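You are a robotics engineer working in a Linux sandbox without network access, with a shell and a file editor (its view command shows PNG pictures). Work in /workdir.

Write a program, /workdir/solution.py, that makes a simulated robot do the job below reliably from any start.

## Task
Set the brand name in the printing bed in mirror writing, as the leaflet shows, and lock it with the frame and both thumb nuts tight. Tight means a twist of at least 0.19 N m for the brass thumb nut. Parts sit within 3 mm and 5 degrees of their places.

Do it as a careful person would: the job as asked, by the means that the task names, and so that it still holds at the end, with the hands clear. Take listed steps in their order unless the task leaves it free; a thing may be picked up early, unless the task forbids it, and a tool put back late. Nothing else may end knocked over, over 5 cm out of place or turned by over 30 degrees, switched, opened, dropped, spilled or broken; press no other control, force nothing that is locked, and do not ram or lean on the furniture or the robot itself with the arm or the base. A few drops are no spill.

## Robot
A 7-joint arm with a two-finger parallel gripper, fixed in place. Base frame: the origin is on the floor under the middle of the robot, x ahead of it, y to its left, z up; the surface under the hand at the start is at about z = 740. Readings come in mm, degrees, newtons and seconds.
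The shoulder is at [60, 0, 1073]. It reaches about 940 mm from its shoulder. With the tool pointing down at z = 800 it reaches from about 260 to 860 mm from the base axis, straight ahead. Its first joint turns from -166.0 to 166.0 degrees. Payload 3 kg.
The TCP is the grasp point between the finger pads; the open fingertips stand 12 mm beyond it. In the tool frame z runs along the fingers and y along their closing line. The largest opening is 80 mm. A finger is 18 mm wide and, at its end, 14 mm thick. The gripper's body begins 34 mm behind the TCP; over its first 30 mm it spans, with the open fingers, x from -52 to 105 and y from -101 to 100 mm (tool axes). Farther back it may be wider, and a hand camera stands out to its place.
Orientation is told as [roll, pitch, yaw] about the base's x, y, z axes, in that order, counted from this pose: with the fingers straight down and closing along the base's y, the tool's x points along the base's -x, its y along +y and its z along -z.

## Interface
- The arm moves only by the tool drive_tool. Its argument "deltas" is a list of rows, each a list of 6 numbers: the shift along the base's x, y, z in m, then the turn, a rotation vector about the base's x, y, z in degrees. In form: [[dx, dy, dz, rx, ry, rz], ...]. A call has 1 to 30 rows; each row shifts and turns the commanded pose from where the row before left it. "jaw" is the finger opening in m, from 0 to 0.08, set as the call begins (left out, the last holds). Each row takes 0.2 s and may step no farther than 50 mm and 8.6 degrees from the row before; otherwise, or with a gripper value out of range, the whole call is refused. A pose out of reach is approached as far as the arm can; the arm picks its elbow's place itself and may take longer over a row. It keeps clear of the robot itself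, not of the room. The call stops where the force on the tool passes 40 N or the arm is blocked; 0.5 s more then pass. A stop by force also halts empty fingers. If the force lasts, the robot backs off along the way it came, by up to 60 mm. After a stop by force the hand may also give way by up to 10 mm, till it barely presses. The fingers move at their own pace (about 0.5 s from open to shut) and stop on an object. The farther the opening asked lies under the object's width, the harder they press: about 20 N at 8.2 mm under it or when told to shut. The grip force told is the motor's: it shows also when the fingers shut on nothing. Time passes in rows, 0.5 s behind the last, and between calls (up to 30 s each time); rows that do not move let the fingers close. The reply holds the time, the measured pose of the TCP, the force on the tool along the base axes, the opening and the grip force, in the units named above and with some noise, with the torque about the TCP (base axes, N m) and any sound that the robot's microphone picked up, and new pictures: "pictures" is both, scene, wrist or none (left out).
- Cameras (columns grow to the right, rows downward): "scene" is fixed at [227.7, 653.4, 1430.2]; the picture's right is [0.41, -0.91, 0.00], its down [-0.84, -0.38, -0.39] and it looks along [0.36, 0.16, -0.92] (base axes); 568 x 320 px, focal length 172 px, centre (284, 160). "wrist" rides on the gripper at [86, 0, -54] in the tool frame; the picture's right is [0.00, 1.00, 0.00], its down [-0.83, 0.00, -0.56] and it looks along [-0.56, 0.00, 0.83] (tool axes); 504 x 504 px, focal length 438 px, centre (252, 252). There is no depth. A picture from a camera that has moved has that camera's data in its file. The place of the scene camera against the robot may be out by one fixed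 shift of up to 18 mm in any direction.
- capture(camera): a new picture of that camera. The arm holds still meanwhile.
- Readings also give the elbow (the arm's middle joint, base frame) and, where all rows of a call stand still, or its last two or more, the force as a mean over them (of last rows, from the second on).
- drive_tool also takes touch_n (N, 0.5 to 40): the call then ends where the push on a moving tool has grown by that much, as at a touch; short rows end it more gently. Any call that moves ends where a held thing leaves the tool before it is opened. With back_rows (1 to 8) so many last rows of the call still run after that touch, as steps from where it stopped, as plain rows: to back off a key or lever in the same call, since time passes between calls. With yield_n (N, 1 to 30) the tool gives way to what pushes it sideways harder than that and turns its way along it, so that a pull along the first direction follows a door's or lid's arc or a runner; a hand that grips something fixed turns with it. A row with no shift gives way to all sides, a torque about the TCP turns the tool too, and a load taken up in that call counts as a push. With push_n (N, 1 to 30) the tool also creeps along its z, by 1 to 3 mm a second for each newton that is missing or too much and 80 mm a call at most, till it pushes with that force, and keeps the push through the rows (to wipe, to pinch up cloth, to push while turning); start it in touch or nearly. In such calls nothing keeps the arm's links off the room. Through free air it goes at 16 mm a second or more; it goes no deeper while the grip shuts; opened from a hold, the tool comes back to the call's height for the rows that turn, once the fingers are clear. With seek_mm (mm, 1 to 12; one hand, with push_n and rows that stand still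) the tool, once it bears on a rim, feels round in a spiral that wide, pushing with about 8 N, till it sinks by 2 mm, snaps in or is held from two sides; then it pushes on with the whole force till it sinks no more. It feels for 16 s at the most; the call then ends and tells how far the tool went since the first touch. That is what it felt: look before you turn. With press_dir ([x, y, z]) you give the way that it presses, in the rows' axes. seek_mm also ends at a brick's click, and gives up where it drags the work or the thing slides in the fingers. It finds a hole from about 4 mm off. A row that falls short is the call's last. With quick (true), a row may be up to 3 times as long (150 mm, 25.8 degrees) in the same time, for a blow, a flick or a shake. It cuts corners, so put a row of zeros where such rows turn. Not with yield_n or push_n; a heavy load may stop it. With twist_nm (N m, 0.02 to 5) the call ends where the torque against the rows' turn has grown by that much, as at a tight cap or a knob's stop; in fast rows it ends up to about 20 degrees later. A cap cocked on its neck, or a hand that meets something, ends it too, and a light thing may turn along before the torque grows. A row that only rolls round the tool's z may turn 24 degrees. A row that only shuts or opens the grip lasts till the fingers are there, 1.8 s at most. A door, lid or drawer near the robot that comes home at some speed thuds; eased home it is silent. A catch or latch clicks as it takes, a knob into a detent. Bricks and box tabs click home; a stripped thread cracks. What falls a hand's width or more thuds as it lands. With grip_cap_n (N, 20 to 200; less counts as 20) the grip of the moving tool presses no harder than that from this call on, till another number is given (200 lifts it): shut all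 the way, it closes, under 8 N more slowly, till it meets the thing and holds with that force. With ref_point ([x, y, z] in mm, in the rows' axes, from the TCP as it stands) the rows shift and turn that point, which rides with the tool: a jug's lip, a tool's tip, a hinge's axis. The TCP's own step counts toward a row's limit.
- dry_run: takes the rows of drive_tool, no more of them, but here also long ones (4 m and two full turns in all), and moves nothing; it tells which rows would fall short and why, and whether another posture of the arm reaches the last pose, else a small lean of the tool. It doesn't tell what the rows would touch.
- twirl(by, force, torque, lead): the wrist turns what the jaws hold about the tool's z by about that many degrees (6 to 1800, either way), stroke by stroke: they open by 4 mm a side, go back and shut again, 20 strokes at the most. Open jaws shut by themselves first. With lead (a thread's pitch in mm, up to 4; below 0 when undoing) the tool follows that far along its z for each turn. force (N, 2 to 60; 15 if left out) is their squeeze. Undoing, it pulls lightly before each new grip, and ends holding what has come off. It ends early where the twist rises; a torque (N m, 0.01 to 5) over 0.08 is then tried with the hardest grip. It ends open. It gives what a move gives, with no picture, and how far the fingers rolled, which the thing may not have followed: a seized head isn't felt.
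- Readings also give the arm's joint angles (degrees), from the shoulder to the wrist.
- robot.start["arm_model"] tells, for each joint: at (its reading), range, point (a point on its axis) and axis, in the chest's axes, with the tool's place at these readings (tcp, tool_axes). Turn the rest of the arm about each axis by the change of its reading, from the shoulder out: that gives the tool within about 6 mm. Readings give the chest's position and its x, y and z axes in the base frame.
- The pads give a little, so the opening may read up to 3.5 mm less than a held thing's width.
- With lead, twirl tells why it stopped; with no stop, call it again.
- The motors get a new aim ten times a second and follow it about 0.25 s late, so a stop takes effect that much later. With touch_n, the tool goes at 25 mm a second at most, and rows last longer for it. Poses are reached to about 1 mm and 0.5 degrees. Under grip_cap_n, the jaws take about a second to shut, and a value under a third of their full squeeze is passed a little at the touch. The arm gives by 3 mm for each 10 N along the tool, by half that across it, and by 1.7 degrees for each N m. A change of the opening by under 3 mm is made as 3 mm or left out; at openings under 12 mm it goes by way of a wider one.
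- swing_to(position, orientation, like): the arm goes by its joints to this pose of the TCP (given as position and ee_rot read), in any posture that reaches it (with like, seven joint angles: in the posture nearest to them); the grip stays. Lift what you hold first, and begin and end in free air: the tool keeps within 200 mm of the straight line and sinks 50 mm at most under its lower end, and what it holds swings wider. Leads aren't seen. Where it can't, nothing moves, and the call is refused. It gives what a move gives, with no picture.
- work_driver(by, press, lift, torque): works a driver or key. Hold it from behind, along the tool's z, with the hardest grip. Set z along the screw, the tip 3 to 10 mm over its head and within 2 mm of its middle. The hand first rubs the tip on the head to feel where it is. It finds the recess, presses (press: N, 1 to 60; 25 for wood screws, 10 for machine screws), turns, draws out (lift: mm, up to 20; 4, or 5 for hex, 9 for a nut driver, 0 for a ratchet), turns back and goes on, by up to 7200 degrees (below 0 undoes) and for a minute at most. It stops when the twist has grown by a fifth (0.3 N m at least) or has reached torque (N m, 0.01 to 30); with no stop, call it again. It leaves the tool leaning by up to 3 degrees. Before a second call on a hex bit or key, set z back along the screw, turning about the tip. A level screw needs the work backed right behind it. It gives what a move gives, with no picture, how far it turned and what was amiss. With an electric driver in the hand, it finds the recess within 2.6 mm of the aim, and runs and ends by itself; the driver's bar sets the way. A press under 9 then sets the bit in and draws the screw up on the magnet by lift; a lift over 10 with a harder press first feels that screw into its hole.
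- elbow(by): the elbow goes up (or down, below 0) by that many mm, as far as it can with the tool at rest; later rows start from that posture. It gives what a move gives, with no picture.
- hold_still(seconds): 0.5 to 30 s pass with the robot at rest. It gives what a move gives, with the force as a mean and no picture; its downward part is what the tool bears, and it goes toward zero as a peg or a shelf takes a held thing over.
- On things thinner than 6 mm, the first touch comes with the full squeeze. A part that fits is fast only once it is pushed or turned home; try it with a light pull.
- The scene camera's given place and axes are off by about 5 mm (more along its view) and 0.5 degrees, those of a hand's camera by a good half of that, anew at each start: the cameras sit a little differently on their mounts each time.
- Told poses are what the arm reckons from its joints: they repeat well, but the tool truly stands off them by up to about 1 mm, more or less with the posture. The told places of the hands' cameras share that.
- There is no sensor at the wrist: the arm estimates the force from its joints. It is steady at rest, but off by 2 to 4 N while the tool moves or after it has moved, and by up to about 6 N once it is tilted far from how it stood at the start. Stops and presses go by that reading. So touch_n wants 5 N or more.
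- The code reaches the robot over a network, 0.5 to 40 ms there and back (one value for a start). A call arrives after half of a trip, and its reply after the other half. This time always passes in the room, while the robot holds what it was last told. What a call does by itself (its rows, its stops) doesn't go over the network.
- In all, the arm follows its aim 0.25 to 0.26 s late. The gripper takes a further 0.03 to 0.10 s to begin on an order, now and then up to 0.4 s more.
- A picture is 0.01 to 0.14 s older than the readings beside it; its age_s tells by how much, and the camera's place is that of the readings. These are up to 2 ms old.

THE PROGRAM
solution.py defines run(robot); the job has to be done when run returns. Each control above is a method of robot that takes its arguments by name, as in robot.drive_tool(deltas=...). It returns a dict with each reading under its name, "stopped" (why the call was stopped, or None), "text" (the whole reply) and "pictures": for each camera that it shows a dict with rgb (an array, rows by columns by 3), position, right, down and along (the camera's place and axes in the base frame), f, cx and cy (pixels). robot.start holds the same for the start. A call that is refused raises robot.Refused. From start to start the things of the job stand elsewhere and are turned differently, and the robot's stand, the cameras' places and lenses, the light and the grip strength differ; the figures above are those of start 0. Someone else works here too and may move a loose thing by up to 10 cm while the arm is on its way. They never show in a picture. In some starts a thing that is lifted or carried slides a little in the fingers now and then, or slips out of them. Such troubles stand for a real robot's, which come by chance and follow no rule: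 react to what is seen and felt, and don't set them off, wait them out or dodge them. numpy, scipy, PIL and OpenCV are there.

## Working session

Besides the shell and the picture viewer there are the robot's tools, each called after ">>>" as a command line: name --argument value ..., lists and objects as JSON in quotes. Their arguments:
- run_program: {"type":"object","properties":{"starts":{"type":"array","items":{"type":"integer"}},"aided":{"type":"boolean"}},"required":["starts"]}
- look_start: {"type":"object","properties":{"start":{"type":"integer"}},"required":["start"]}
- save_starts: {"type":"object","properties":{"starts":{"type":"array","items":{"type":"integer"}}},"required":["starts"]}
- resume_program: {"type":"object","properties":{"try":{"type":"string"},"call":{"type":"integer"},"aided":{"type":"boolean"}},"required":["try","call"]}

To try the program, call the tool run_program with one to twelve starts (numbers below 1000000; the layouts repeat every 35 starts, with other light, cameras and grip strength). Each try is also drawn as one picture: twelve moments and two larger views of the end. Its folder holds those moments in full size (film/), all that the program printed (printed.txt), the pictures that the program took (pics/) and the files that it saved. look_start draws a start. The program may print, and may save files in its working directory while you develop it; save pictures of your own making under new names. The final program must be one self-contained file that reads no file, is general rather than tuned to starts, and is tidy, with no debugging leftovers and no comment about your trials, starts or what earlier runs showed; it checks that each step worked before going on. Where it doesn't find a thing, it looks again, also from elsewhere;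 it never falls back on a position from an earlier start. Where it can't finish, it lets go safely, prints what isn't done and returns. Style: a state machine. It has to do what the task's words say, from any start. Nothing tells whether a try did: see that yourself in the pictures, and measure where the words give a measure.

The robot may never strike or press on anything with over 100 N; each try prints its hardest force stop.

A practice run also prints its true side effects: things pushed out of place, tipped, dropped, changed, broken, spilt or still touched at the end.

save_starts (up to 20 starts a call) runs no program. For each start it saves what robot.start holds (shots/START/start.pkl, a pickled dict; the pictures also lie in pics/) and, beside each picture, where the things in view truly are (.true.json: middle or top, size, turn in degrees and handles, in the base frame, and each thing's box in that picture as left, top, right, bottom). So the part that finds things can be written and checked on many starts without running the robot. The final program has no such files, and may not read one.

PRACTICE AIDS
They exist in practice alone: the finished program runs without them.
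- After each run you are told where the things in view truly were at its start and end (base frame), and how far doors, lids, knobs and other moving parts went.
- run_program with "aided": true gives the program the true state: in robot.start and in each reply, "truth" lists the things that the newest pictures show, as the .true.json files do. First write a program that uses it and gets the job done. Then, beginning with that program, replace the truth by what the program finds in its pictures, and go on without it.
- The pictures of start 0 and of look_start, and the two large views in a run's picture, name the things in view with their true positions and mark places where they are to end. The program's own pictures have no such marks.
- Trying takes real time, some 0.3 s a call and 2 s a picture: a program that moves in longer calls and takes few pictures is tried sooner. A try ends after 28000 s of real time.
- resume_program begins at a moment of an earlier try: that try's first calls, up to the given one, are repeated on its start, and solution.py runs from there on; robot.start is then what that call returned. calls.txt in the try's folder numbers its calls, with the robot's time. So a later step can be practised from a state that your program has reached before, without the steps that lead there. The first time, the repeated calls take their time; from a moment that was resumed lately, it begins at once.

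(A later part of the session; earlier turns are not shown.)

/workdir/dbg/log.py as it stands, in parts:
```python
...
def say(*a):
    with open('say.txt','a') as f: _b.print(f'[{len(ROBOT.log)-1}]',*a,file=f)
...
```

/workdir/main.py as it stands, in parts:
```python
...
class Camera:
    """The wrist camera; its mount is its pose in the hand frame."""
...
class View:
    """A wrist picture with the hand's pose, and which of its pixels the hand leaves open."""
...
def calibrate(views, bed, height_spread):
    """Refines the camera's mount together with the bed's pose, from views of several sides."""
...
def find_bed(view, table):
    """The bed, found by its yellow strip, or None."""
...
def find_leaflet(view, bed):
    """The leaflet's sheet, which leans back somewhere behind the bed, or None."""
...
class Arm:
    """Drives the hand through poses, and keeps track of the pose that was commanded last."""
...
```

>>> run_program --starts '[4,9,19,21,30,33,34,18,6,26,25,32]' --aided true

```text
start 4: the program ran to its end; ended at 41 s after 23 calls; force stops 0; side effects: none; picture: runs/011_start4/film.png
truly, at the start (base frame, mm): letter m block middle [151.0, 689.0, 756.0], turned 28.0 degrees; letter a block middle [220.0, 400.0, 756.0], turned 125.0 degrees; letter r block middle [379.0, 301.0, 756.0], turned 98.0 degrees; letter l block middle [575.0, 305.0, 756.0], turned 134.0 degrees; letter i block middle [422.0, 259.0, 756.0], turned -101.0 degrees; letter c block middle [303.0, 791.0, 756.0], turned -142.0 degrees; letter o block middle [525.0, 251.0, 756.0], turned 47.0 degrees; letter t block middle [32.0, 633.0, 756.0], turned -77.0 degrees; locking frame middle [447.0, 592.0, 756.0], turned 134.0 degrees; brass thumb nut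 middle [254.0, 481.0, 747.0], turned -136.0 degrees; brass thumb nut middle [322.0, 438.0, 747.0], turned -159.0 degrees; printing bed middle [359.0, 501.0, 759.0], turned -45.0 degrees; frame rest middle [410.0, 577.0, 747.0], turned -46.0 degrees; leaflet middle [577.0, 758.0, 873.0], turned -51.0 degrees
truly, at the end (base frame, mm): letter m block middle [151.0, 689.0, 756.0], turned 28.0 degrees; letter a block middle [220.0, 400.0, 756.0], turned 125.0 degrees; letter r block middle [379.0, 301.0, 756.0], turned 98.0 degrees; letter l block middle [575.0, 305.0, 756.0], turned 134.0 degrees; letter i block middle [422.0, 259.0, 756.0], turned -101.0 degrees; letter c block middle [303.0, 791.0, 756.0], turned -142.0 degrees; letter o block middle [525.0, 251.0, 756.0], turned 47.0 degrees; letter t block middle [32.0, 633.0, 756.0], turned -77.0 degrees; locking frame middle [447.0, 592.0, 756.0], turned 134.0 degrees; brass thumb nut middle [254.0, 481.0, 747.0], turned -136.0 degrees; corner post middle [48.0, 826.0, 775.0], turned -45.0 degrees; corner post middle [104.0, 882.0, 775.0], turned -45.0 degrees; pour cone middle [-16.0, 748.0, 758.0], turned -135.0 degrees; corner post middle [-9.0, 882.0, 775.0], turned -45.0 degrees; corner post middle [48.0, 939.0, 775.0], turned -45.0 degrees; doughnut pattern middle [-83.0, 815.0, 749.0], turned -135.0 degrees
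truly, parts that move: light switch rocker turns from -7 (shut) to 7 (open) degrees: 7 at the start, 7 to 7 on the way, 7 at the end
real 48 cpu 2 calls 24

start 9: the program ran to its end; ended at 42 s after 23 calls; force stops 0; side effects: none; picture: runs/011_start9/film.png
truly, at the start (base frame, mm): letter m block middle [32.0, 801.0, 756.0], turned -59.0 degrees; letter a block middle [95.0, 506.0, 756.0], turned -59.0 degrees; letter r block middle [567.0, 613.0, 756.0], turned 72.0 degrees; letter l block middle [402.0, 412.0, 756.0], turned -178.0 degrees; letter i block middle [301.0, 438.0, 756.0], turned 102.0 degrees; letter c block middle [-9.0, 656.0, 756.0], turned 107.0 degrees; letter o block middle [496.0, 452.0, 756.0], turned 104.0 degrees; letter t block middle [112.0, 698.0, 756.0], turned 84.0 degrees; locking frame middle [433.0, 693.0, 751.0], turned -175.0 degrees; brass thumb nut middle [531.0, 526.0, 747.0], turned 57.0 degrees; printing bed middle [300.0, 558.0, 759.0], turned 0.0 degrees; frame rest middle [300.0, 673.0, 747.0], turned 0.0 degrees
truly, at the end (base frame, mm): letter m block middle [32.0, 801.0, 756.0], turned -59.0 degrees; letter a block middle [95.0, 506.0, 756.0], turned -59.0 degrees; letter r block middle [567.0, 613.0, 756.0], turned 72.0 degrees; letter l block middle [402.0, 412.0, 756.0], turned -178.0 degrees; letter i block middle [301.0, 438.0, 756.0], turned 102.0 degrees; letter c block middle [-9.0, 656.0, 756.0], turned 107.0 degrees; letter o block middle [496.0, 452.0, 756.0], turned 104.0 degrees; letter t block middle [112.0, 698.0, 756.0], turned 84.0 degrees; locking frame middle [433.0, 693.0, 751.0], turned -175.0 degrees; brass thumb nut middle [99.0, 574.0, 747.0],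 turned 146.0 degrees; corner post middle [-150.0, 648.0, 775.0], turned 0.0 degrees; corner post middle [-150.0, 568.0, 775.0], turned 0.0 degrees; corner post middle [-230.0, 648.0, 775.0], turned 0.0 degrees; corner post middle [-230.0, 568.0, 775.0], turned 0.0 degrees; pour cone middle [-140.0, 468.0, 758.0], turned -90.0 degrees; doughnut pattern middle [-235.0, 468.0, 749.0], turned -90.0 degrees
real 48 cpu 1 calls 24

start 19: the program ran to its end; ended at 43 s after 24 calls; force stops 0; side effects: none; picture: runs/011_start19/film.png
truly, at the start (base frame, mm): letter m block middle [539.0, 582.0, 756.0], turned -133.0 degrees; letter a block middle [567.0, 422.0, 756.0], turned 164.0 degrees; letter r block middle [834.0, 43.0, 756.0], turned 89.0 degrees; letter l block middle [495.0, 163.0, 756.0], turned -92.0 degrees; letter i block middle [551.0, 29.0, 756.0], turned -75.0 degrees; letter c block middle [536.0, 216.0, 756.0], turned 67.0 degrees; letter o block middle [803.0, -75.0, 756.0], turned 20.0 degrees; letter t block middle [517.0, 327.0, 756.0], turned -45.0 degrees; locking frame middle [825.0, 227.0, 751.0], turned 94.0 degrees; brass thumb nut middle [646.0, 481.0, 747.0], turned -38.0 degrees; brass thumb nut middle [578.0, 270.0, 747.0], turned 68.0 degrees
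truly, at the end (base frame, mm): letter m block middle [539.0, 582.0, 756.0], turned -133.0 degrees; letter a block middle [567.0, 422.0, 756.0], turned 164.0 degrees; letter r block middle [834.0, 43.0, 756.0], turned 89.0 degrees; letter l block middle [495.0, 163.0, 756.0], turned -92.0 degrees; letter i block middle [551.0, 29.0, 756.0], turned -75.0 degrees; letter c block middle [536.0, 216.0, 756.0], turned 67.0 degrees; letter o block middle [803.0, -75.0, 756.0], turned 20.0 degrees; letter t block middle [517.0, 327.0, 756.0], turned -45.0 degrees; locking frame middle [825.0, 227.0, 751.0], turned 94.0 degrees; brass thumb nut middle [646.0, 481.0, 747.0], turned -38.0 degrees; brass thumb nut middle [578.0, 270.0, 747.0], turned 68.0 degrees; corner post middle [668.0, 650.0, 775.0], turned -90.0 degrees; pour cone middle [568.0, 640.0, 758.0], turned -180.0 degrees; corner post middle [748.0, 650.0, 775.0], turned -90.0 degrees; corner post middle [668.0, 730.0, 775.0], turned -90.0 degrees; corner post middle [748.0, 730.0, 775.0], turned -90.0 degrees
real 45 cpu 1 calls 25

start 21: the program ran to its end; ended at 43 s after 24 calls; force stops 0; side effects: none; picture: runs/011_start21/film.png
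truly, at the start (base frame, mm): letter m block middle [201.0, 489.0, 756.0], turned -147.0 degrees; letter a block middle [186.0, 763.0, 756.0], turned -154.0 degrees; letter r block middle [580.0, 434.0, 756.0], turned -2.0 degrees; letter l block middle [349.0, 272.0, 756.0], turned -143.0 degrees; letter i block middle [431.0, 311.0, 756.0], turned -80.0 degrees; letter c block middle [162.0, 551.0, 756.0], turned -179.0 degrees; letter o block middle [266.0, 467.0, 756.0], turned -14.0 degrees; letter t block middle [307.0, 394.0, 756.0], turned 81.0 degrees; locking frame middle [448.0, 634.0, 756.0], turned -50.0 degrees; brass thumb nut middle [42.0, 592.0, 747.0], turned -89.0 degrees; brass thumb nut middle [531.0, 384.0, 747.0], turned 8.0 degrees; printing bed middle [324.0, 536.0, 759.0], turned -45.0 degrees; frame rest middle [448.0, 634.0, 747.0], turned -50.0 degrees
truly, at the end (base frame, mm): letter m block middle [201.0, 489.0, 756.0], turned -147.0 degrees; letter a block middle [186.0, 763.0, 756.0], turned -154.0 degrees; letter r block middle [580.0, 434.0, 756.0], turned -2.0 degrees; letter l block middle [349.0, 272.0, 756.0], turned -143.0 degrees; letter i block middle [431.0, 311.0, 756.0], turned -80.0 degrees; letter c block middle [162.0, 551.0, 756.0], turned -179.0 degrees; letter o block middle [266.0, 467.0, 756.0], turned -14.0 degrees; letter t block middle [307.0, 394.0, 756.0], turned 81.0 degrees; locking frame middle [448.0, 634.0, 756.0], turned -50.0 degrees; brass thumb nut middle [42.0, 592.0, 747.0], turned -89.0 degrees; brass thumb nut middle [531.0, 384.0, 747.0], turned 8.0 degrees; corner post middle [13.0, 861.0, 775.0], turned -45.0 degrees; corner post middle [69.0, 918.0, 775.0], turned -45.0 degrees;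 pour cone middle [-51.0, 783.0, 758.0], turned -135.0 degrees; corner post middle [-44.0, 918.0, 775.0], turned -45.0 degrees; corner post middle [13.0, 974.0, 775.0], turned -45.0 degrees
real 52 cpu 1 calls 25

start 30: the program ran to its end; ended at 43 s after 23 calls; force stops 0; side effects: none; picture: runs/011_start30/film.png
truly, at the start (base frame, mm): letter m block middle [96.0, 709.0, 756.0], turned -159.0 degrees; letter a block middle [402.0, 719.0, 756.0], turned -129.0 degrees; letter r block middle [575.0, 547.0, 756.0], turned 124.0 degrees; letter l block middle [425.0, 352.0, 756.0], turned 149.0 degrees; letter i block middle [414.0, 259.0, 756.0], turned 107.0 degrees; letter c block middle [79.0, 603.0, 756.0], turned 64.0 degrees; letter o block middle [302.0, 335.0, 756.0], turned -54.0 degrees; letter t block middle [137.0, 757.0, 756.0], turned -37.0 degrees; locking frame middle [500.0, 482.0, 751.0], turned -46.0 degrees; brass thumb nut middle [293.0, 399.0, 747.0], turned -113.0 degrees; brass thumb nut middle [230.0, 412.0, 747.0], turned 38.0 degrees; printing bed middle [324.0, 536.0, 759.0], turned -45.0 degrees; frame rest middle [405.0, 618.0, 747.0], turned -45.0 degrees
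truly, at the end (base frame, mm): letter m block middle [96.0, 709.0, 756.0], turned -159.0 degrees; letter a block middle [402.0, 719.0, 756.0], turned -129.0 degrees; letter r block middle [575.0, 547.0, 756.0], turned 124.0 degrees; letter l block middle [425.0, 352.0, 756.0], turned 149.0 degrees; letter i block middle [414.0, 259.0, 756.0], turned 107.0 degrees; letter c block middle [79.0, 603.0, 756.0], turned 64.0 degrees; letter o block middle [302.0, 335.0, 756.0], turned -54.0 degrees; letter t block middle [137.0, 757.0, 756.0], turned -37.0 degrees; locking frame middle [500.0, 482.0, 751.0], turned -46.0 degrees; brass thumb nut middle [293.0, 399.0, 747.0], turned -113.0 degrees; brass thumb nut middle [230.0, 412.0, 747.0], turned 38.0 degrees; corner post middle [13.0, 861.0, 775.0], turned -45.0 degrees; pour cone middle [-51.0, 783.0, 758.0], turned -135.0 degrees; corner post middle [69.0, 918.0, 775.0], turned -45.0 degrees; corner post middle [-44.0, 918.0, 775.0], turned -45.0 degrees; corner post middle [13.0, 974.0, 775.0], turned -45.0 degrees
real 52 cpu 2 calls 24

start 33: the program ran to its end; ended at 44 s after 24 calls; force stops 0; side effects: none; picture: runs/011_start33/film.png
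truly, at the start (base frame, mm): letter m block middle [197.0, 686.0, 756.0], turned -135.0 degrees; letter a block middle [76.0, 626.0, 756.0], turned -141.0 degrees; letter r block middle [210.0, 426.0, 756.0], turned 102.0 degrees; letter l block middle [445.0, 202.0, 756.0], turned -129.0 degrees; letter i block middle [570.0, 474.0, 756.0], turned -90.0 degrees; letter c block middle [200.0, 818.0, 756.0], turned -160.0 degrees; letter o block middle [480.0, 297.0, 756.0], turned 88.0 degrees; letter t block middle [281.0, 462.0, 756.0], turned 19.0 degrees; locking frame middle [411.0, 678.0, 751.0], turned 135.0 degrees; brass thumb nut middle [135.0, 500.0, 747.0], turned -141.0 degrees; brass thumb nut middle [500.0, 366.0, 747.0], turned -34.0 degrees; printing bed middle [359.0, 501.0, 759.0], turned -45.0 degrees; frame rest middle [440.0, 582.0, 747.0], turned -45.0 degrees
truly, at the end (base frame, mm): letter m block middle [197.0, 686.0, 756.0], turned -135.0 degrees; letter a block middle [76.0, 626.0, 756.0], turned -141.0 degrees; letter r block middle [210.0, 426.0, 756.0], turned 102.0 degrees; letter l block middle [445.0, 202.0, 756.0], turned -129.0 degrees; letter i block middle [570.0, 474.0, 756.0], turned -90.0 degrees; letter c block middle [200.0, 818.0, 756.0], turned -160.0 degrees; letter o block middle [480.0, 297.0, 756.0], turned 88.0 degrees; letter t block middle [281.0, 462.0, 756.0], turned 19.0 degrees; locking frame middle [411.0, 678.0, 751.0], turned 135.0 degrees; brass thumb nut middle [135.0, 500.0, 747.0], turned -141.0 degrees; brass thumb nut middle [500.0, 366.0, 747.0], turned -34.0 degrees; corner post middle [48.0, 826.0, 775.0], turned -45.0 degrees; corner post middle [104.0, 882.0, 775.0], turned -45.0 degrees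; pour cone middle [-16.0, 748.0, 758.0], turned -135.0 degrees; corner post middle [-9.0, 882.0, 775.0], turned -45.0 degrees; corner post middle [48.0, 939.0, 775.0], turned -45.0 degrees
real 46 cpu 1 calls 25

start 34: the program ran to its end; ended at 43 s after 23 calls; force stops 0; side effects: none; picture: runs/011_start34/film.png
truly, at the start (base frame, mm): letter m block middle [57.0, 513.0, 756.0], turned -124.0 degrees; letter a block middle [28.0, 737.0, 756.0], turned 99.0 degrees; letter r block middle [242.0, 343.0, 756.0], turned 141.0 degrees; letter l block middle [199.0, 293.0, 756.0], turned 51.0 degrees; letter i block middle [599.0, 330.0, 756.0], turned 93.0 degrees; letter c block middle [173.0, 697.0, 756.0], turned -115.0 degrees; letter o block middle [449.0, 183.0, 756.0], turned 76.0 degrees; letter t block middle [136.0, 366.0, 756.0], turned 36.0 degrees; locking frame middle [347.0, 505.0, 756.0], turned 141.0 degrees; brass thumb nut middle [92.0, 428.0, 747.0], turned 155.0 degrees; brass thumb nut middle [256.0, 235.0, 747.0], turned -5.0 degrees; printing bed middle [288.0, 430.0, 759.0], turned -45.0 degrees; frame rest middle [357.0, 519.0, 747.0], turned -43.0 degrees; pour cone middle [-86.0, 677.0, 758.0], turned -135.0 degrees; corner post middle [-23.0, 755.0, 775.0], turned -45.0 degrees
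truly, at the end (base frame, mm): letter m block middle [57.0, 513.0, 756.0], turned -124.0 degrees; letter a block middle [28.0, 737.0, 756.0], turned 99.0 degrees; letter r block middle [242.0, 343.0, 756.0], turned 141.0 degrees; letter l block middle [199.0, 293.0, 756.0], turned 51.0 degrees; letter i block middle [599.0, 330.0, 756.0], turned 93.0 degrees; letter c block middle [173.0, 697.0, 756.0], turned -115.0 degrees; letter o block middle [449.0, 183.0, 756.0], turned 76.0 degrees; letter t block middle [136.0, 366.0, 756.0], turned 36.0 degrees; locking frame middle [347.0, 505.0, 756.0], turned 141.0 degrees; brass thumb nut middle [92.0, 428.0, 747.0], turned 155.0 degrees; brass thumb nut middle [256.0, 235.0, 747.0], turned -5.0 degrees; corner post middle [34.0, 812.0, 775.0], turned -45.0 degrees; corner post middle [-23.0, 755.0, 775.0], turned -45.0 degrees; corner post middle [-23.0, 868.0, 775.0], turned -45.0 degrees; corner post middle [-79.0, 812.0, 775.0], turned -45.0 degrees; pour cone middle [-86.0, 677.0, 758.0], turned -135.0 degrees
real 51 cpu 2 calls 24

start 18: the program ran to its end; ended at 42 s after 23 calls; force stops 0; side effects: none; picture: runs/011_start18/film.png
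truly, at the start (base frame, mm): letter m block middle [152.0, 723.0, 756.0], turned 178.0 degrees; letter a block middle [267.0, 501.0, 756.0], turned -104.0 degrees; letter r block middle [355.0, 444.0, 756.0], turned -64.0 degrees; letter l block middle [597.0, 361.0, 756.0], turned -66.0 degrees; letter i block middle [384.0, 506.0, 756.0], turned -30.0 degrees; letter c block middle [304.0, 764.0, 756.0], turned -66.0 degrees; letter o block middle [506.0, 306.0, 756.0], turned -49.0 degrees; letter t block middle [244.0, 575.0, 756.0], turned -164.0 degrees; locking frame middle [629.0, 528.0, 756.0], turned -43.0 degrees; brass thumb nut middle [248.0, 693.0, 747.0], turned 133.0 degrees; brass thumb nut middle [509.0, 374.0, 747.0], turned -79.0 degrees; printing bed middle [430.0, 571.0, 759.0], turned -45.0 degrees; frame rest middle [538.0, 614.0, 747.0], turned -44.0 degrees
truly, at the end (base frame, mm): letter m block middle [152.0, 723.0, 756.0], turned 178.0 degrees; letter a block middle [267.0, 501.0, 756.0], turned -104.0 degrees; letter r block middle [355.0, 444.0, 756.0], turned -64.0 degrees; letter l block middle [597.0, 361.0, 756.0], turned -66.0 degrees; letter i block middle [384.0, 506.0, 756.0], turned -30.0 degrees; letter c block middle [304.0, 764.0, 756.0], turned -66.0 degrees; letter o block middle [506.0, 306.0, 756.0], turned -49.0 degrees; letter t block middle [244.0, 575.0, 756.0], turned -164.0 degrees; locking frame middle [629.0, 528.0, 756.0], turned -43.0 degrees; brass thumb nut middle [248.0, 693.0, 747.0], turned 133.0 degrees; brass thumb nut middle [509.0, 374.0, 747.0], turned -79.0 degrees; corner post middle [119.0, 897.0, 775.0], turned -45.0 degrees; pour cone middle [55.0, 819.0, 758.0], turned -135.0 degrees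; corner post middle [175.0, 953.0, 775.0], turned -45.0 degrees; corner post middle [62.0, 953.0, 775.0], turned -45.0 degrees; corner post middle [119.0, 1010.0, 775.0], turned -45.0 degrees
real 50 cpu 2 calls 24

start 6: the program ran to its end; ended at 46 s after 25 calls; force stops 0; side effects: none; picture: runs/011_start6/film.png
truly, at the start (base frame, mm): letter m block middle [579.0, 491.0, 756.0], turned 15.0 degrees; letter a block middle [603.0, 600.0, 756.0], turned -161.0 degrees; letter r block middle [495.0, 251.0, 756.0], turned -171.0 degrees; letter l block middle [728.0, 23.0, 756.0], turned 18.0 degrees; letter i block middle [623.0, 36.0, 756.0], turned -151.0 degrees; letter c block middle [508.0, 459.0, 756.0], turned 133.0 degrees; letter o block middle [533.0, 365.0, 756.0], turned -160.0 degrees; letter t block middle [495.0, 97.0, 756.0], turned -3.0 degrees; locking frame middle [717.0, 400.0, 751.0], turned -97.0 degrees; brass thumb nut middle [475.0, 542.0, 747.0], turned -111.0 degrees; brass thumb nut middle [687.0, 83.0, 747.0], turned 34.0 degrees; pour cone middle [518.0, 690.0, 758.0], turned -180.0 degrees
truly, at the end (base frame, mm): letter m block middle [579.0, 491.0, 756.0], turned 15.0 degrees; letter a block middle [603.0, 600.0, 756.0], turned -161.0 degrees; letter r block middle [495.0, 251.0, 756.0], turned -171.0 degrees; letter c block middle [508.0, 459.0, 756.0], turned 133.0 degrees; letter o block middle [533.0, 365.0, 756.0], turned -160.0 degrees; letter t block middle [495.0, 97.0, 756.0], turned -3.0 degrees; locking frame middle [717.0, 400.0, 751.0], turned -97.0 degrees; brass thumb nut middle [475.0, 542.0, 747.0], turned -111.0 degrees; corner post middle [618.0, 700.0, 775.0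], turned -90.0 degrees; corner post middle [698.0, 700.0, 775.0], turned -90.0 degrees; pour cone middle [518.0, 690.0, 758.0], turned -180.0 degrees; corner post middle [618.0, 780.0, 775.0], turned -90.0 degrees; corner post middle [698.0, 780.0, 775.0], turned -90.0 degrees; doughnut pattern middle [518.0, 785.0, 749.0], turned 180.0 degrees; frame rest middle [719.0, 293.0, 747.0], turned -100.0 degrees; printing bed middle [608.0, 250.0, 759.0], turned -90.0 degrees
real 55 cpu 2 calls 26

start 26: the program ran to its end; ended at 45 s after 24 calls; force stops 0; side effects: none; picture: runs/011_start26/film.png
truly, at the start (base frame, mm): letter m block middle [54.0, 689.0, 756.0], turned 176.0 degrees; letter a block middle [-73.0, 643.0, 756.0], turned 58.0 degrees; letter r block middle [463.0, 409.0, 756.0], turned 82.0 degrees; letter l block middle [376.0, 378.0, 756.0], turned -106.0 degrees; letter i block middle [528.0, 518.0, 756.0], turned 135.0 degrees; letter c block middle [233.0, 421.0, 756.0], turned -170.0 degrees; letter o block middle [158.0, 442.0, 756.0], turned 53.0 degrees; letter t block middle [98.0, 506.0, 756.0], turned 3.0 degrees; locking frame middle [215.0, 804.0, 752.0], turned 128.0 degrees; brass thumb nut middle [8.0, 751.0, 747.0], turned -5.0 degrees; brass thumb nut middle [356.0, 260.0, 747.0], turned -71.0 degrees
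truly, at the end (base frame, mm): letter m block middle [54.0, 689.0, 756.0], turned 176.0 degrees; letter a block middle [-73.0, 643.0, 756.0], turned 58.0 degrees; letter r block middle [463.0, 409.0, 756.0], turned 82.0 degrees; letter i block middle [528.0, 518.0, 756.0], turned 135.0 degrees; locking frame middle [215.0, 804.0, 752.0], turned 128.0 degrees; brass thumb nut middle [8.0, 751.0, 747.0], turned -5.0 degrees; corner post middle [-58.0, 861.0, 775.0], turned -45.0 degrees; corner post middle [-2.0, 918.0, 775.0], turned -45.0 degrees; pour cone middle [-122.0, 783.0, 758.0], turned -135.0 degrees; corner post middle [-115.0, 918.0, 775.0], turned -45.0 degrees; corner post middle [-58.0, 974.0, 775.0], turned -45.0 degrees; doughnut pattern middle [-189.0, 851.0, 749.0], turned -135.0 degrees; printing bed middle [253.0, 536.0, 759.0], turned -45.0 degrees; frame rest middle [348.0, 658.0, 747.0], turned -46.0 degrees
truly, parts that move: light switch rocker turns from -7 (shut) to 7 (open) degrees: 7 at the start, 7 to 7 on the way, 7 at the end
real 47 cpu 2 calls 25

start 25: the program ran to its end; ended at 45 s after 24 calls; force stops 0; side effects: none; picture: runs/011_start25/film.png
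truly, at the start (base frame, mm): letter m block middle [76.0, 621.0, 756.0], turned -94.0 degrees; letter a block middle [195.0, 697.0, 756.0], turned -128.0 degrees; letter r block middle [331.0, 147.0, 756.0], turned -17.0 degrees; letter l block middle [405.0, 212.0, 756.0], turned 17.0 degrees; letter i block middle [208.0, 248.0, 756.0], turned 74.0 degrees; letter c block middle [172.0, 316.0, 756.0], turned -134.0 degrees; letter o block middle [182.0, 416.0, 756.0], turned 73.0 degrees; letter t block middle [-27.0, 637.0, 756.0], turned 0.0 degrees; locking frame middle [500.0, 364.0, 752.0], turned 130.0 degrees; brass thumb nut middle [340.0, 251.0, 747.0], turned 46.0 degrees
truly, at the end (base frame, mm): letter m block middle [76.0, 621.0, 756.0], turned -94.0 degrees; letter a block middle [195.0, 697.0, 756.0], turned -128.0 degrees; letter r block middle [331.0, 147.0, 756.0], turned -17.0 degrees; letter l block middle [405.0, 212.0, 756.0], turned 17.0 degrees; letter i block middle [208.0, 248.0, 756.0], turned 74.0 degrees; letter c block middle [172.0, 316.0, 756.0], turned -134.0 degrees; letter o block middle [182.0, 416.0, 756.0], turned 73.0 degrees; letter t block middle [-27.0, 637.0, 756.0], turned 0.0 degrees; locking frame middle [500.0, 364.0, 752.0], turned 130.0 degrees; brass thumb nut middle [340.0, 251.0, 747.0], turned 46.0 degrees; corner post middle [34.0, 812.0, 775.0], turned -45.0 degrees; corner post middle [-23.0, 755.0, 775.0], turned -45.0 degrees; corner post middle [-23.0, 868.0, 775.0], turned -45.0 degrees; corner post middle [-79.0, 812.0, 775.0], turned -45.0 degrees; pour cone middle [-86.0, 677.0, 758.0], turned -135.0 degrees; doughnut pattern middle [-153.0, 745.0, 749.0], turned -135.0 degrees
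real 52 cpu 1 calls 25

start 32: the program ran to its end; ended at 43 s after 23 calls; force stops 0; side effects: none; picture: runs/011_start32/film.png
truly, at the start (base frame, mm): letter m block middle [154.0, 676.0, 756.0], turned 122.0 degrees; letter a block middle [301.0, 757.0, 756.0], turned 63.0 degrees; letter r block middle [460.0, 350.0, 756.0], turned -27.0 degrees; letter l block middle [376.0, 352.0, 756.0], turned -71.0 degrees; letter i block middle [413.0, 411.0, 756.0], turned 100.0 degrees; letter c block middle [270.0, 452.0, 756.0], turned 153.0 degrees; letter o block middle [524.0, 318.0, 756.0], turned 15.0 degrees; letter t block middle [191.0, 784.0, 756.0], turned 80.0 degrees; locking frame middle [461.0, 693.0, 756.0], turned -46.0 degrees; brass thumb nut middle [341.0, 829.0, 747.0], turned -164.0 degrees; brass thumb nut middle [595.0, 404.0, 747.0], turned 173.0 degrees; printing bed middle [394.0, 536.0, 759.0], turned -45.0 degrees; frame rest middle [453.0, 655.0, 747.0], turned -41.0 degrees
truly, at the end (base frame, mm): letter m block middle [154.0, 676.0, 756.0], turned 122.0 degrees; letter a block middle [301.0, 757.0, 756.0], turned 63.0 degrees; letter r block middle [460.0, 350.0, 756.0], turned -27.0 degrees; letter l block middle [376.0, 352.0, 756.0], turned -71.0 degrees; letter i block middle [413.0, 411.0, 756.0], turned 100.0 degrees; letter c block middle [270.0, 452.0, 756.0], turned 153.0 degrees; letter o block middle [524.0, 318.0, 756.0], turned 15.0 degrees; letter t block middle [191.0, 784.0, 756.0], turned 80.0 degrees; locking frame middle [461.0, 693.0, 756.0], turned -46.0 degrees; brass thumb nut middle [341.0, 829.0, 747.0], turned -164.0 degrees; brass thumb nut middle [595.0, 404.0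, 747.0], turned 173.0 degrees; corner post middle [83.0, 861.0, 775.0], turned -45.0 degrees; pour cone middle [20.0, 783.0, 758.0], turned -135.0 degrees; corner post middle [140.0, 918.0, 775.0], turned -45.0 degrees; corner post middle [27.0, 918.0, 775.0], turned -45.0 degrees; corner post middle [83.0, 974.0, 775.0], turned -45.0 degrees
real 45 cpu 2 calls 24
```

```bash
cd /workdir
for d in runs/011_*; do echo $d $(grep -E "leaflet|touch" $d/say.txt | sed 's/np.float64//; s/array//') $(grep "cal \[" $d/say.txt | tail -1) $(grep -c "no view" $d/say.txt) $(grep -c False $d/say.txt); done
cat > data.py <<'EOF'
from main import *
import pickle,glob,os,re
def load(run):
    log=pickle.load(open(f'runs/{run}/log.pkl','rb'))
    for i,(n,kw,r) in enumerate(log):
        f=f'runs/{run}/pics/{i:03d}_wrist.png'
        if 'wrist' in r['pictures'] and os.path.exists(f): r['pictures']['wrist']['rgb']=cv2.imread(f)[:,:,::-1].copy()
    return log
def truths(log):
    T=[]
    for n,kw,r in log:
        for t in r.get('truth',[]):
            if not any(u['name']==t['name'] and u['centre']==t['centre'] for u in T): T.append(t)
    return T
SURVEYS=sorted(os.path.basename(p) for p in glob.glob('runs/01[01]_start*'))
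def survey(run):
    fn=f'v/{run}.pkl'
    log=load(run); cam=Camera(log[0][2])
    pics=[r for n,kw,r in log[1:] if 'wrist' in r['pictures']]
    V=[View(r,cam) for r in pics]
    if os.path.exists(fn): bed,leaf,cam.mount=pickle.load(open(fn,'rb'))
    else:
        bed=find_bed(V[-17],740.); leaf=find_leaflet(V[-16],bed)
        touch=[r for n,kw,r in log if 'touch_n' in kw][0]; 
        bed=calibrate(V[-15:-12],bed,4).pose; bed[2,3]=touch['position'][2]-34
        bed=calibrate(V[-15:-10],bed,0).pose
        pickle.dump((bed,leaf,cam.mount),open(fn,'wb'))
    class R: start=log[0][2]
    return dict(views=V[-10:],all=V,bed=bed,leaflet=leaf,table=bed[2,3],truth=truths(log),arm=Arm(R),camera=cam)
EOF
python3 - <<'EOF'
from data import *
ims=[]
for run in SURVEYS[:12]:
    d=survey(run); ims.append(d['views'][[0,7,6][len(ims)%3]].rgb[::-1,::-1].astype(np.uint8))
    ims[-1]=cv2.resize(ims[-1],(400,400),interpolation=cv2.INTER_AREA); cv2.putText(ims[-1],run,(100,20),0,.6,(255,0,0),2)
cv2.imwrite('v/a.png',np.vstack([np.hstack(ims[i:i+4]) for i in (0,4,8)])[:,:,::-1])
EOF
```

```text
runs/011_start18 [3] leaflet (([ 85.8, 226.1, 4.9]), (-10.1)) [9] touch True 740.8 [12] cal [429.49 571.52 740.8 ] 0.7436594202898551 [0.72 0.45 1.04] 0 0
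runs/011_start19 [4] leaflet (([1.000e-01, 2.288e+02, 6.600e+00]), (-0.1)) [10] touch True 740.3 [13] cal [658.09 199.78 740.3 ] 0.7915913200723327 [-0.17 -1.7 3.69] 0 0
runs/011_start21 [4] leaflet (([ 41.3, 241.9, 6.9]), (-3.7)) [10] touch True 740.3 [13] cal [324.2 536.02 740.3 ] 0.7427927927927928 [-1.19 -0.89 0.49] 0 0
runs/011_start25 [4] leaflet (([ 62.6, 232.4, -3.8]), (-14.4)) [10] touch True 740.3 [13] cal [288.42 429.83 740.3 ] 0.7014585232452142 [-3.72 -1.07 2.76] 0 0
runs/011_start26 [4] leaflet (([ 32.4, 232.6, 5.4]), (-0.2)) [10] touch True 740.4 [13] cal [252.41 535.3 740.4 ] 0.7163570457634798 [-1.51 0.15 1.29] 0 0
runs/011_start30 [3] leaflet (([-89.4, 232. , 5.4]), (-3.1)) [9] touch True 740.4 [12] cal [324.78 535.66 740.4 ] 0.7650022904260192 [ 0.65 1.34 -0.76] 0 0
runs/011_start32 [3] leaflet (([-75.5, 224.6, 6. ]), (4.6)) [9] touch True 740.3 [12] cal [394.48 536.21 740.3 ] 0.7311926605504587 [ 1.94 -2.46 4.05] 0 0
runs/011_start33 [4] leaflet (([-86.1, 221.3, 4.3]), (1.0)) [10] touch True 741.0 [13] cal [359.67 501.13 741. ] 0.781941309255079 [-2.25 1.85 1.96] 0 0
runs/011_start34 [3] leaflet (([-15.9, 226.1, 6.2]), (15.0)) [9] touch True 740.4 [12] cal [288.6 429.81 740.4 ] 0.7012702584318878 [ 1.53 -2.49 3.13] 0 0
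runs/011_start4 [3] leaflet (([-35.9, 241.4, 5.7]), (-6.2)) [9] touch True 740.1 [12] cal [359.21 500.92 740.1 ] 0.7732375392905254 [-1.42 -0.31 -3.9 ] 0 0
runs/011_start6 [5] leaflet (([-17.1, 251.6, 5.7]), (5.8)) [11] touch True 740.0 [14] cal [607.52 248.83 740. ] 0.6611642050390965 [ 3.18 -0.45 -2.56] 0 0
runs/011_start9 [3] leaflet (([106.8, 234.9, 4.3]), (11.6)) [9] touch True 740.5 [12] cal [299.96 558.2 740.5 ] 0.740036231884058 [1.46 3.6 2.68] 0 0Traceback (most recent call last):
  File "<stdin>", line 4, in <module>
  File "/workdir/data.py", line 20, in survey
    V=[View(r,cam) for r in pics]
       ~~~~^^^^^^^
  File "/workdir/main.py", line 310, in __init__
    self.rgb = cv2.GaussianBlur(reading["pictures"]["wrist"]["rgb"].astype(np.float32),
                                ^^^^^^^^^^^^^^^^^^^^^^^^^^^^^^^^^^^^^^^^^^
AttributeError: 'NoneType' object has no attribute 'astype'
```

View /workdir/v/a.png

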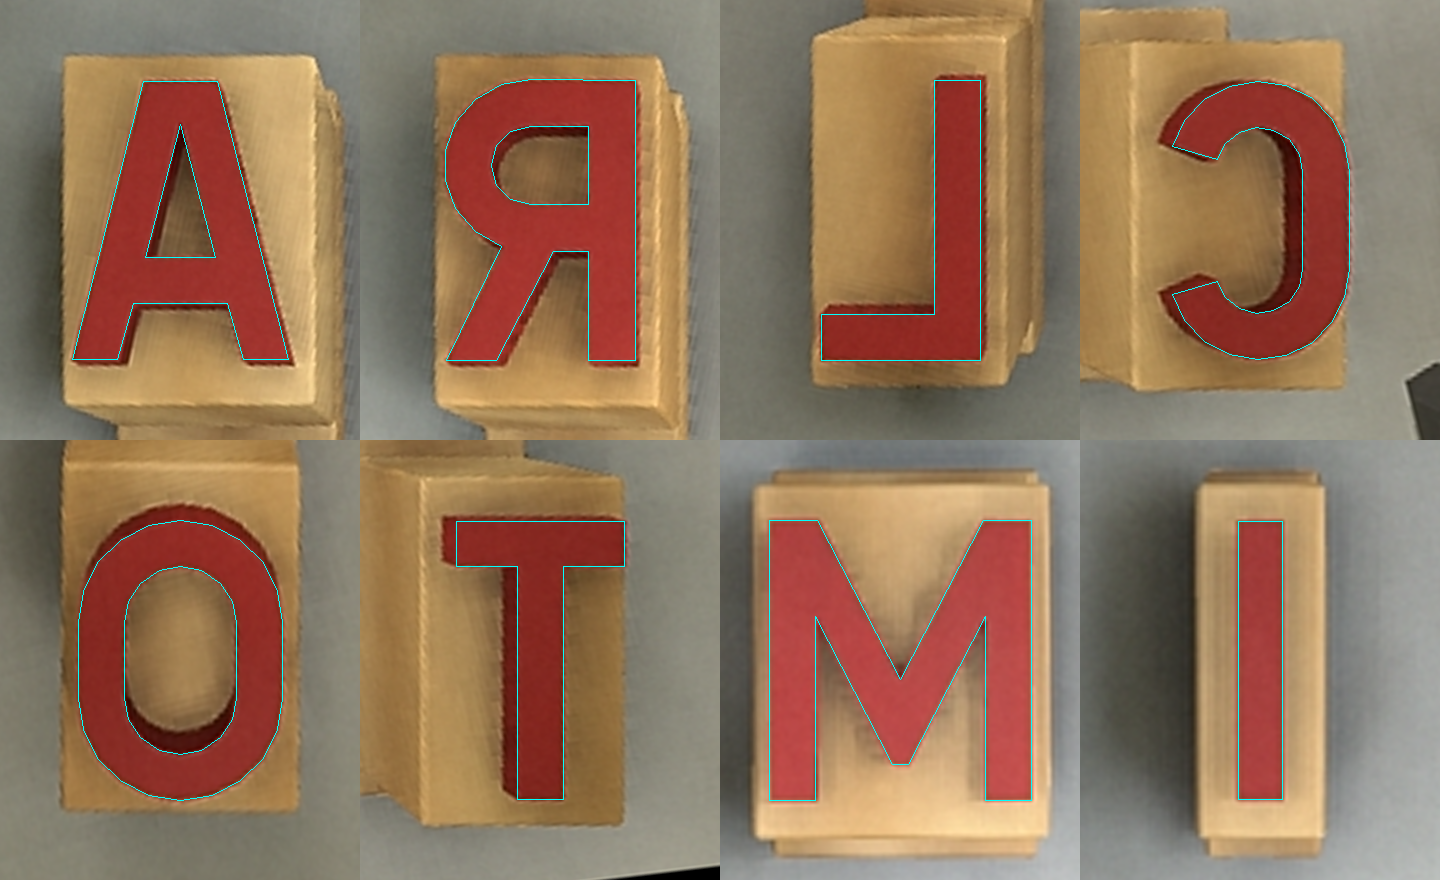

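```bash
cd /workdir; ls runs/010_start0/pics | tr '\n' ' '; cat runs/010_start0/pics/002_wrist.json | head -c 600; python3 -c "
import pickle
log=pickle.load(open('runs/010_start0/log.pkl','rb'))
print([(i,list(r['pictures'])) for i,(n,kw,r) in enumerate(log)])"
```

```text
000_scene.json 000_scene.png 000_wrist.json 000_wrist.png 002_wrist.json 002_wrist.png 003_wrist.json 003_wrist.png 005_wrist.json 005_wrist.png 006_wrist.json 006_wrist.png 008_wrist.json 008_wrist.png 014_wrist.json 014_wrist.png 015_wrist.json 015_wrist.png 018_wrist.json 018_wrist.png 019_wrist.json 019_wrist.png 021_wrist.json 021_wrist.png 022_wrist.json 022_wrist.png 023_wrist.json 023_wrist.png 025_wrist.json 025_wrist.png 026_wrist.json 026_wrist.png 027_wrist.json 027_wrist.png 029_wrist.json 029_wrist.png 030_wrist.json 030_wrist.png {"position": [174.8, 369.9, 1177.7], "right": [-0.9543, 0.2989, 0.0002], "down": [0.2721, 0.8685, 0.4144], "along": [0.1237, 0.3955, -0.9101], "f": 437.5, "cx": 252.0, "cy": 252.0, "age_s": 0.103}[(0, ['scene', 'wrist']), (1, []), (2, ['wrist']), (3, ['wrist']), (4, ['wrist']), (5, ['wrist']), (6, ['wrist']), (7, []), (8, []), (9, []), (10, []), (11, ['wrist']), (12, ['wrist']), (13, []), (14, ['wrist']), (15, ['wrist']), (16, ['wrist']), (17, ['wrist']), (18, ['wrist']), (19, ['wrist']), (20, ['wrist']), (21, ['wrist']), (22, ['wrist']), (23, ['wrist'])]
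```

```bash
cd /workdir; python3 - <<'EOF'
s=open('data.py').read()
s=s.replace("""    for i,(n,kw,r) in enumerate(log):
        f=f'runs/{run}/pics/{i:03d}_wrist.png'
        if 'wrist' in r['pictures'] and os.path.exists(f): r['pictures']['wrist']['rgb']=cv2.imread(f)[:,:,::-1].copy()
""","""    files=sorted(glob.glob(f'runs/{run}/pics/*_wrist.png')); rs=[r for n,kw,r in log if 'wrist' in r['pictures']]
    for r,f in zip(rs[::-1],files[::-1]): r['pictures']['wrist']['rgb']=cv2.imread(f)[:,:,::-1].copy()
""")
open('data.py','w').write(s)
EOF
python3 - <<'EOF'
from data import *
ims=[]
for run in SURVEYS[:12]:
    d=survey(run); ims.append(d['views'][[0,7,6][len(ims)%3]].rgb[::-1,::-1].astype(np.uint8))
    ims[-1]=cv2.resize(ims[-1],(400,400),interpolation=cv2.INTER_AREA); cv2.putText(ims[-1],run,(100,20),0,.6,(255,0,0),2)
cv2.imwrite('v/a.png',np.vstack([np.hstack(ims[i:i+4]) for i in (0,4,8)])[:,:,::-1])
EOF
```

```text
(no output)
```

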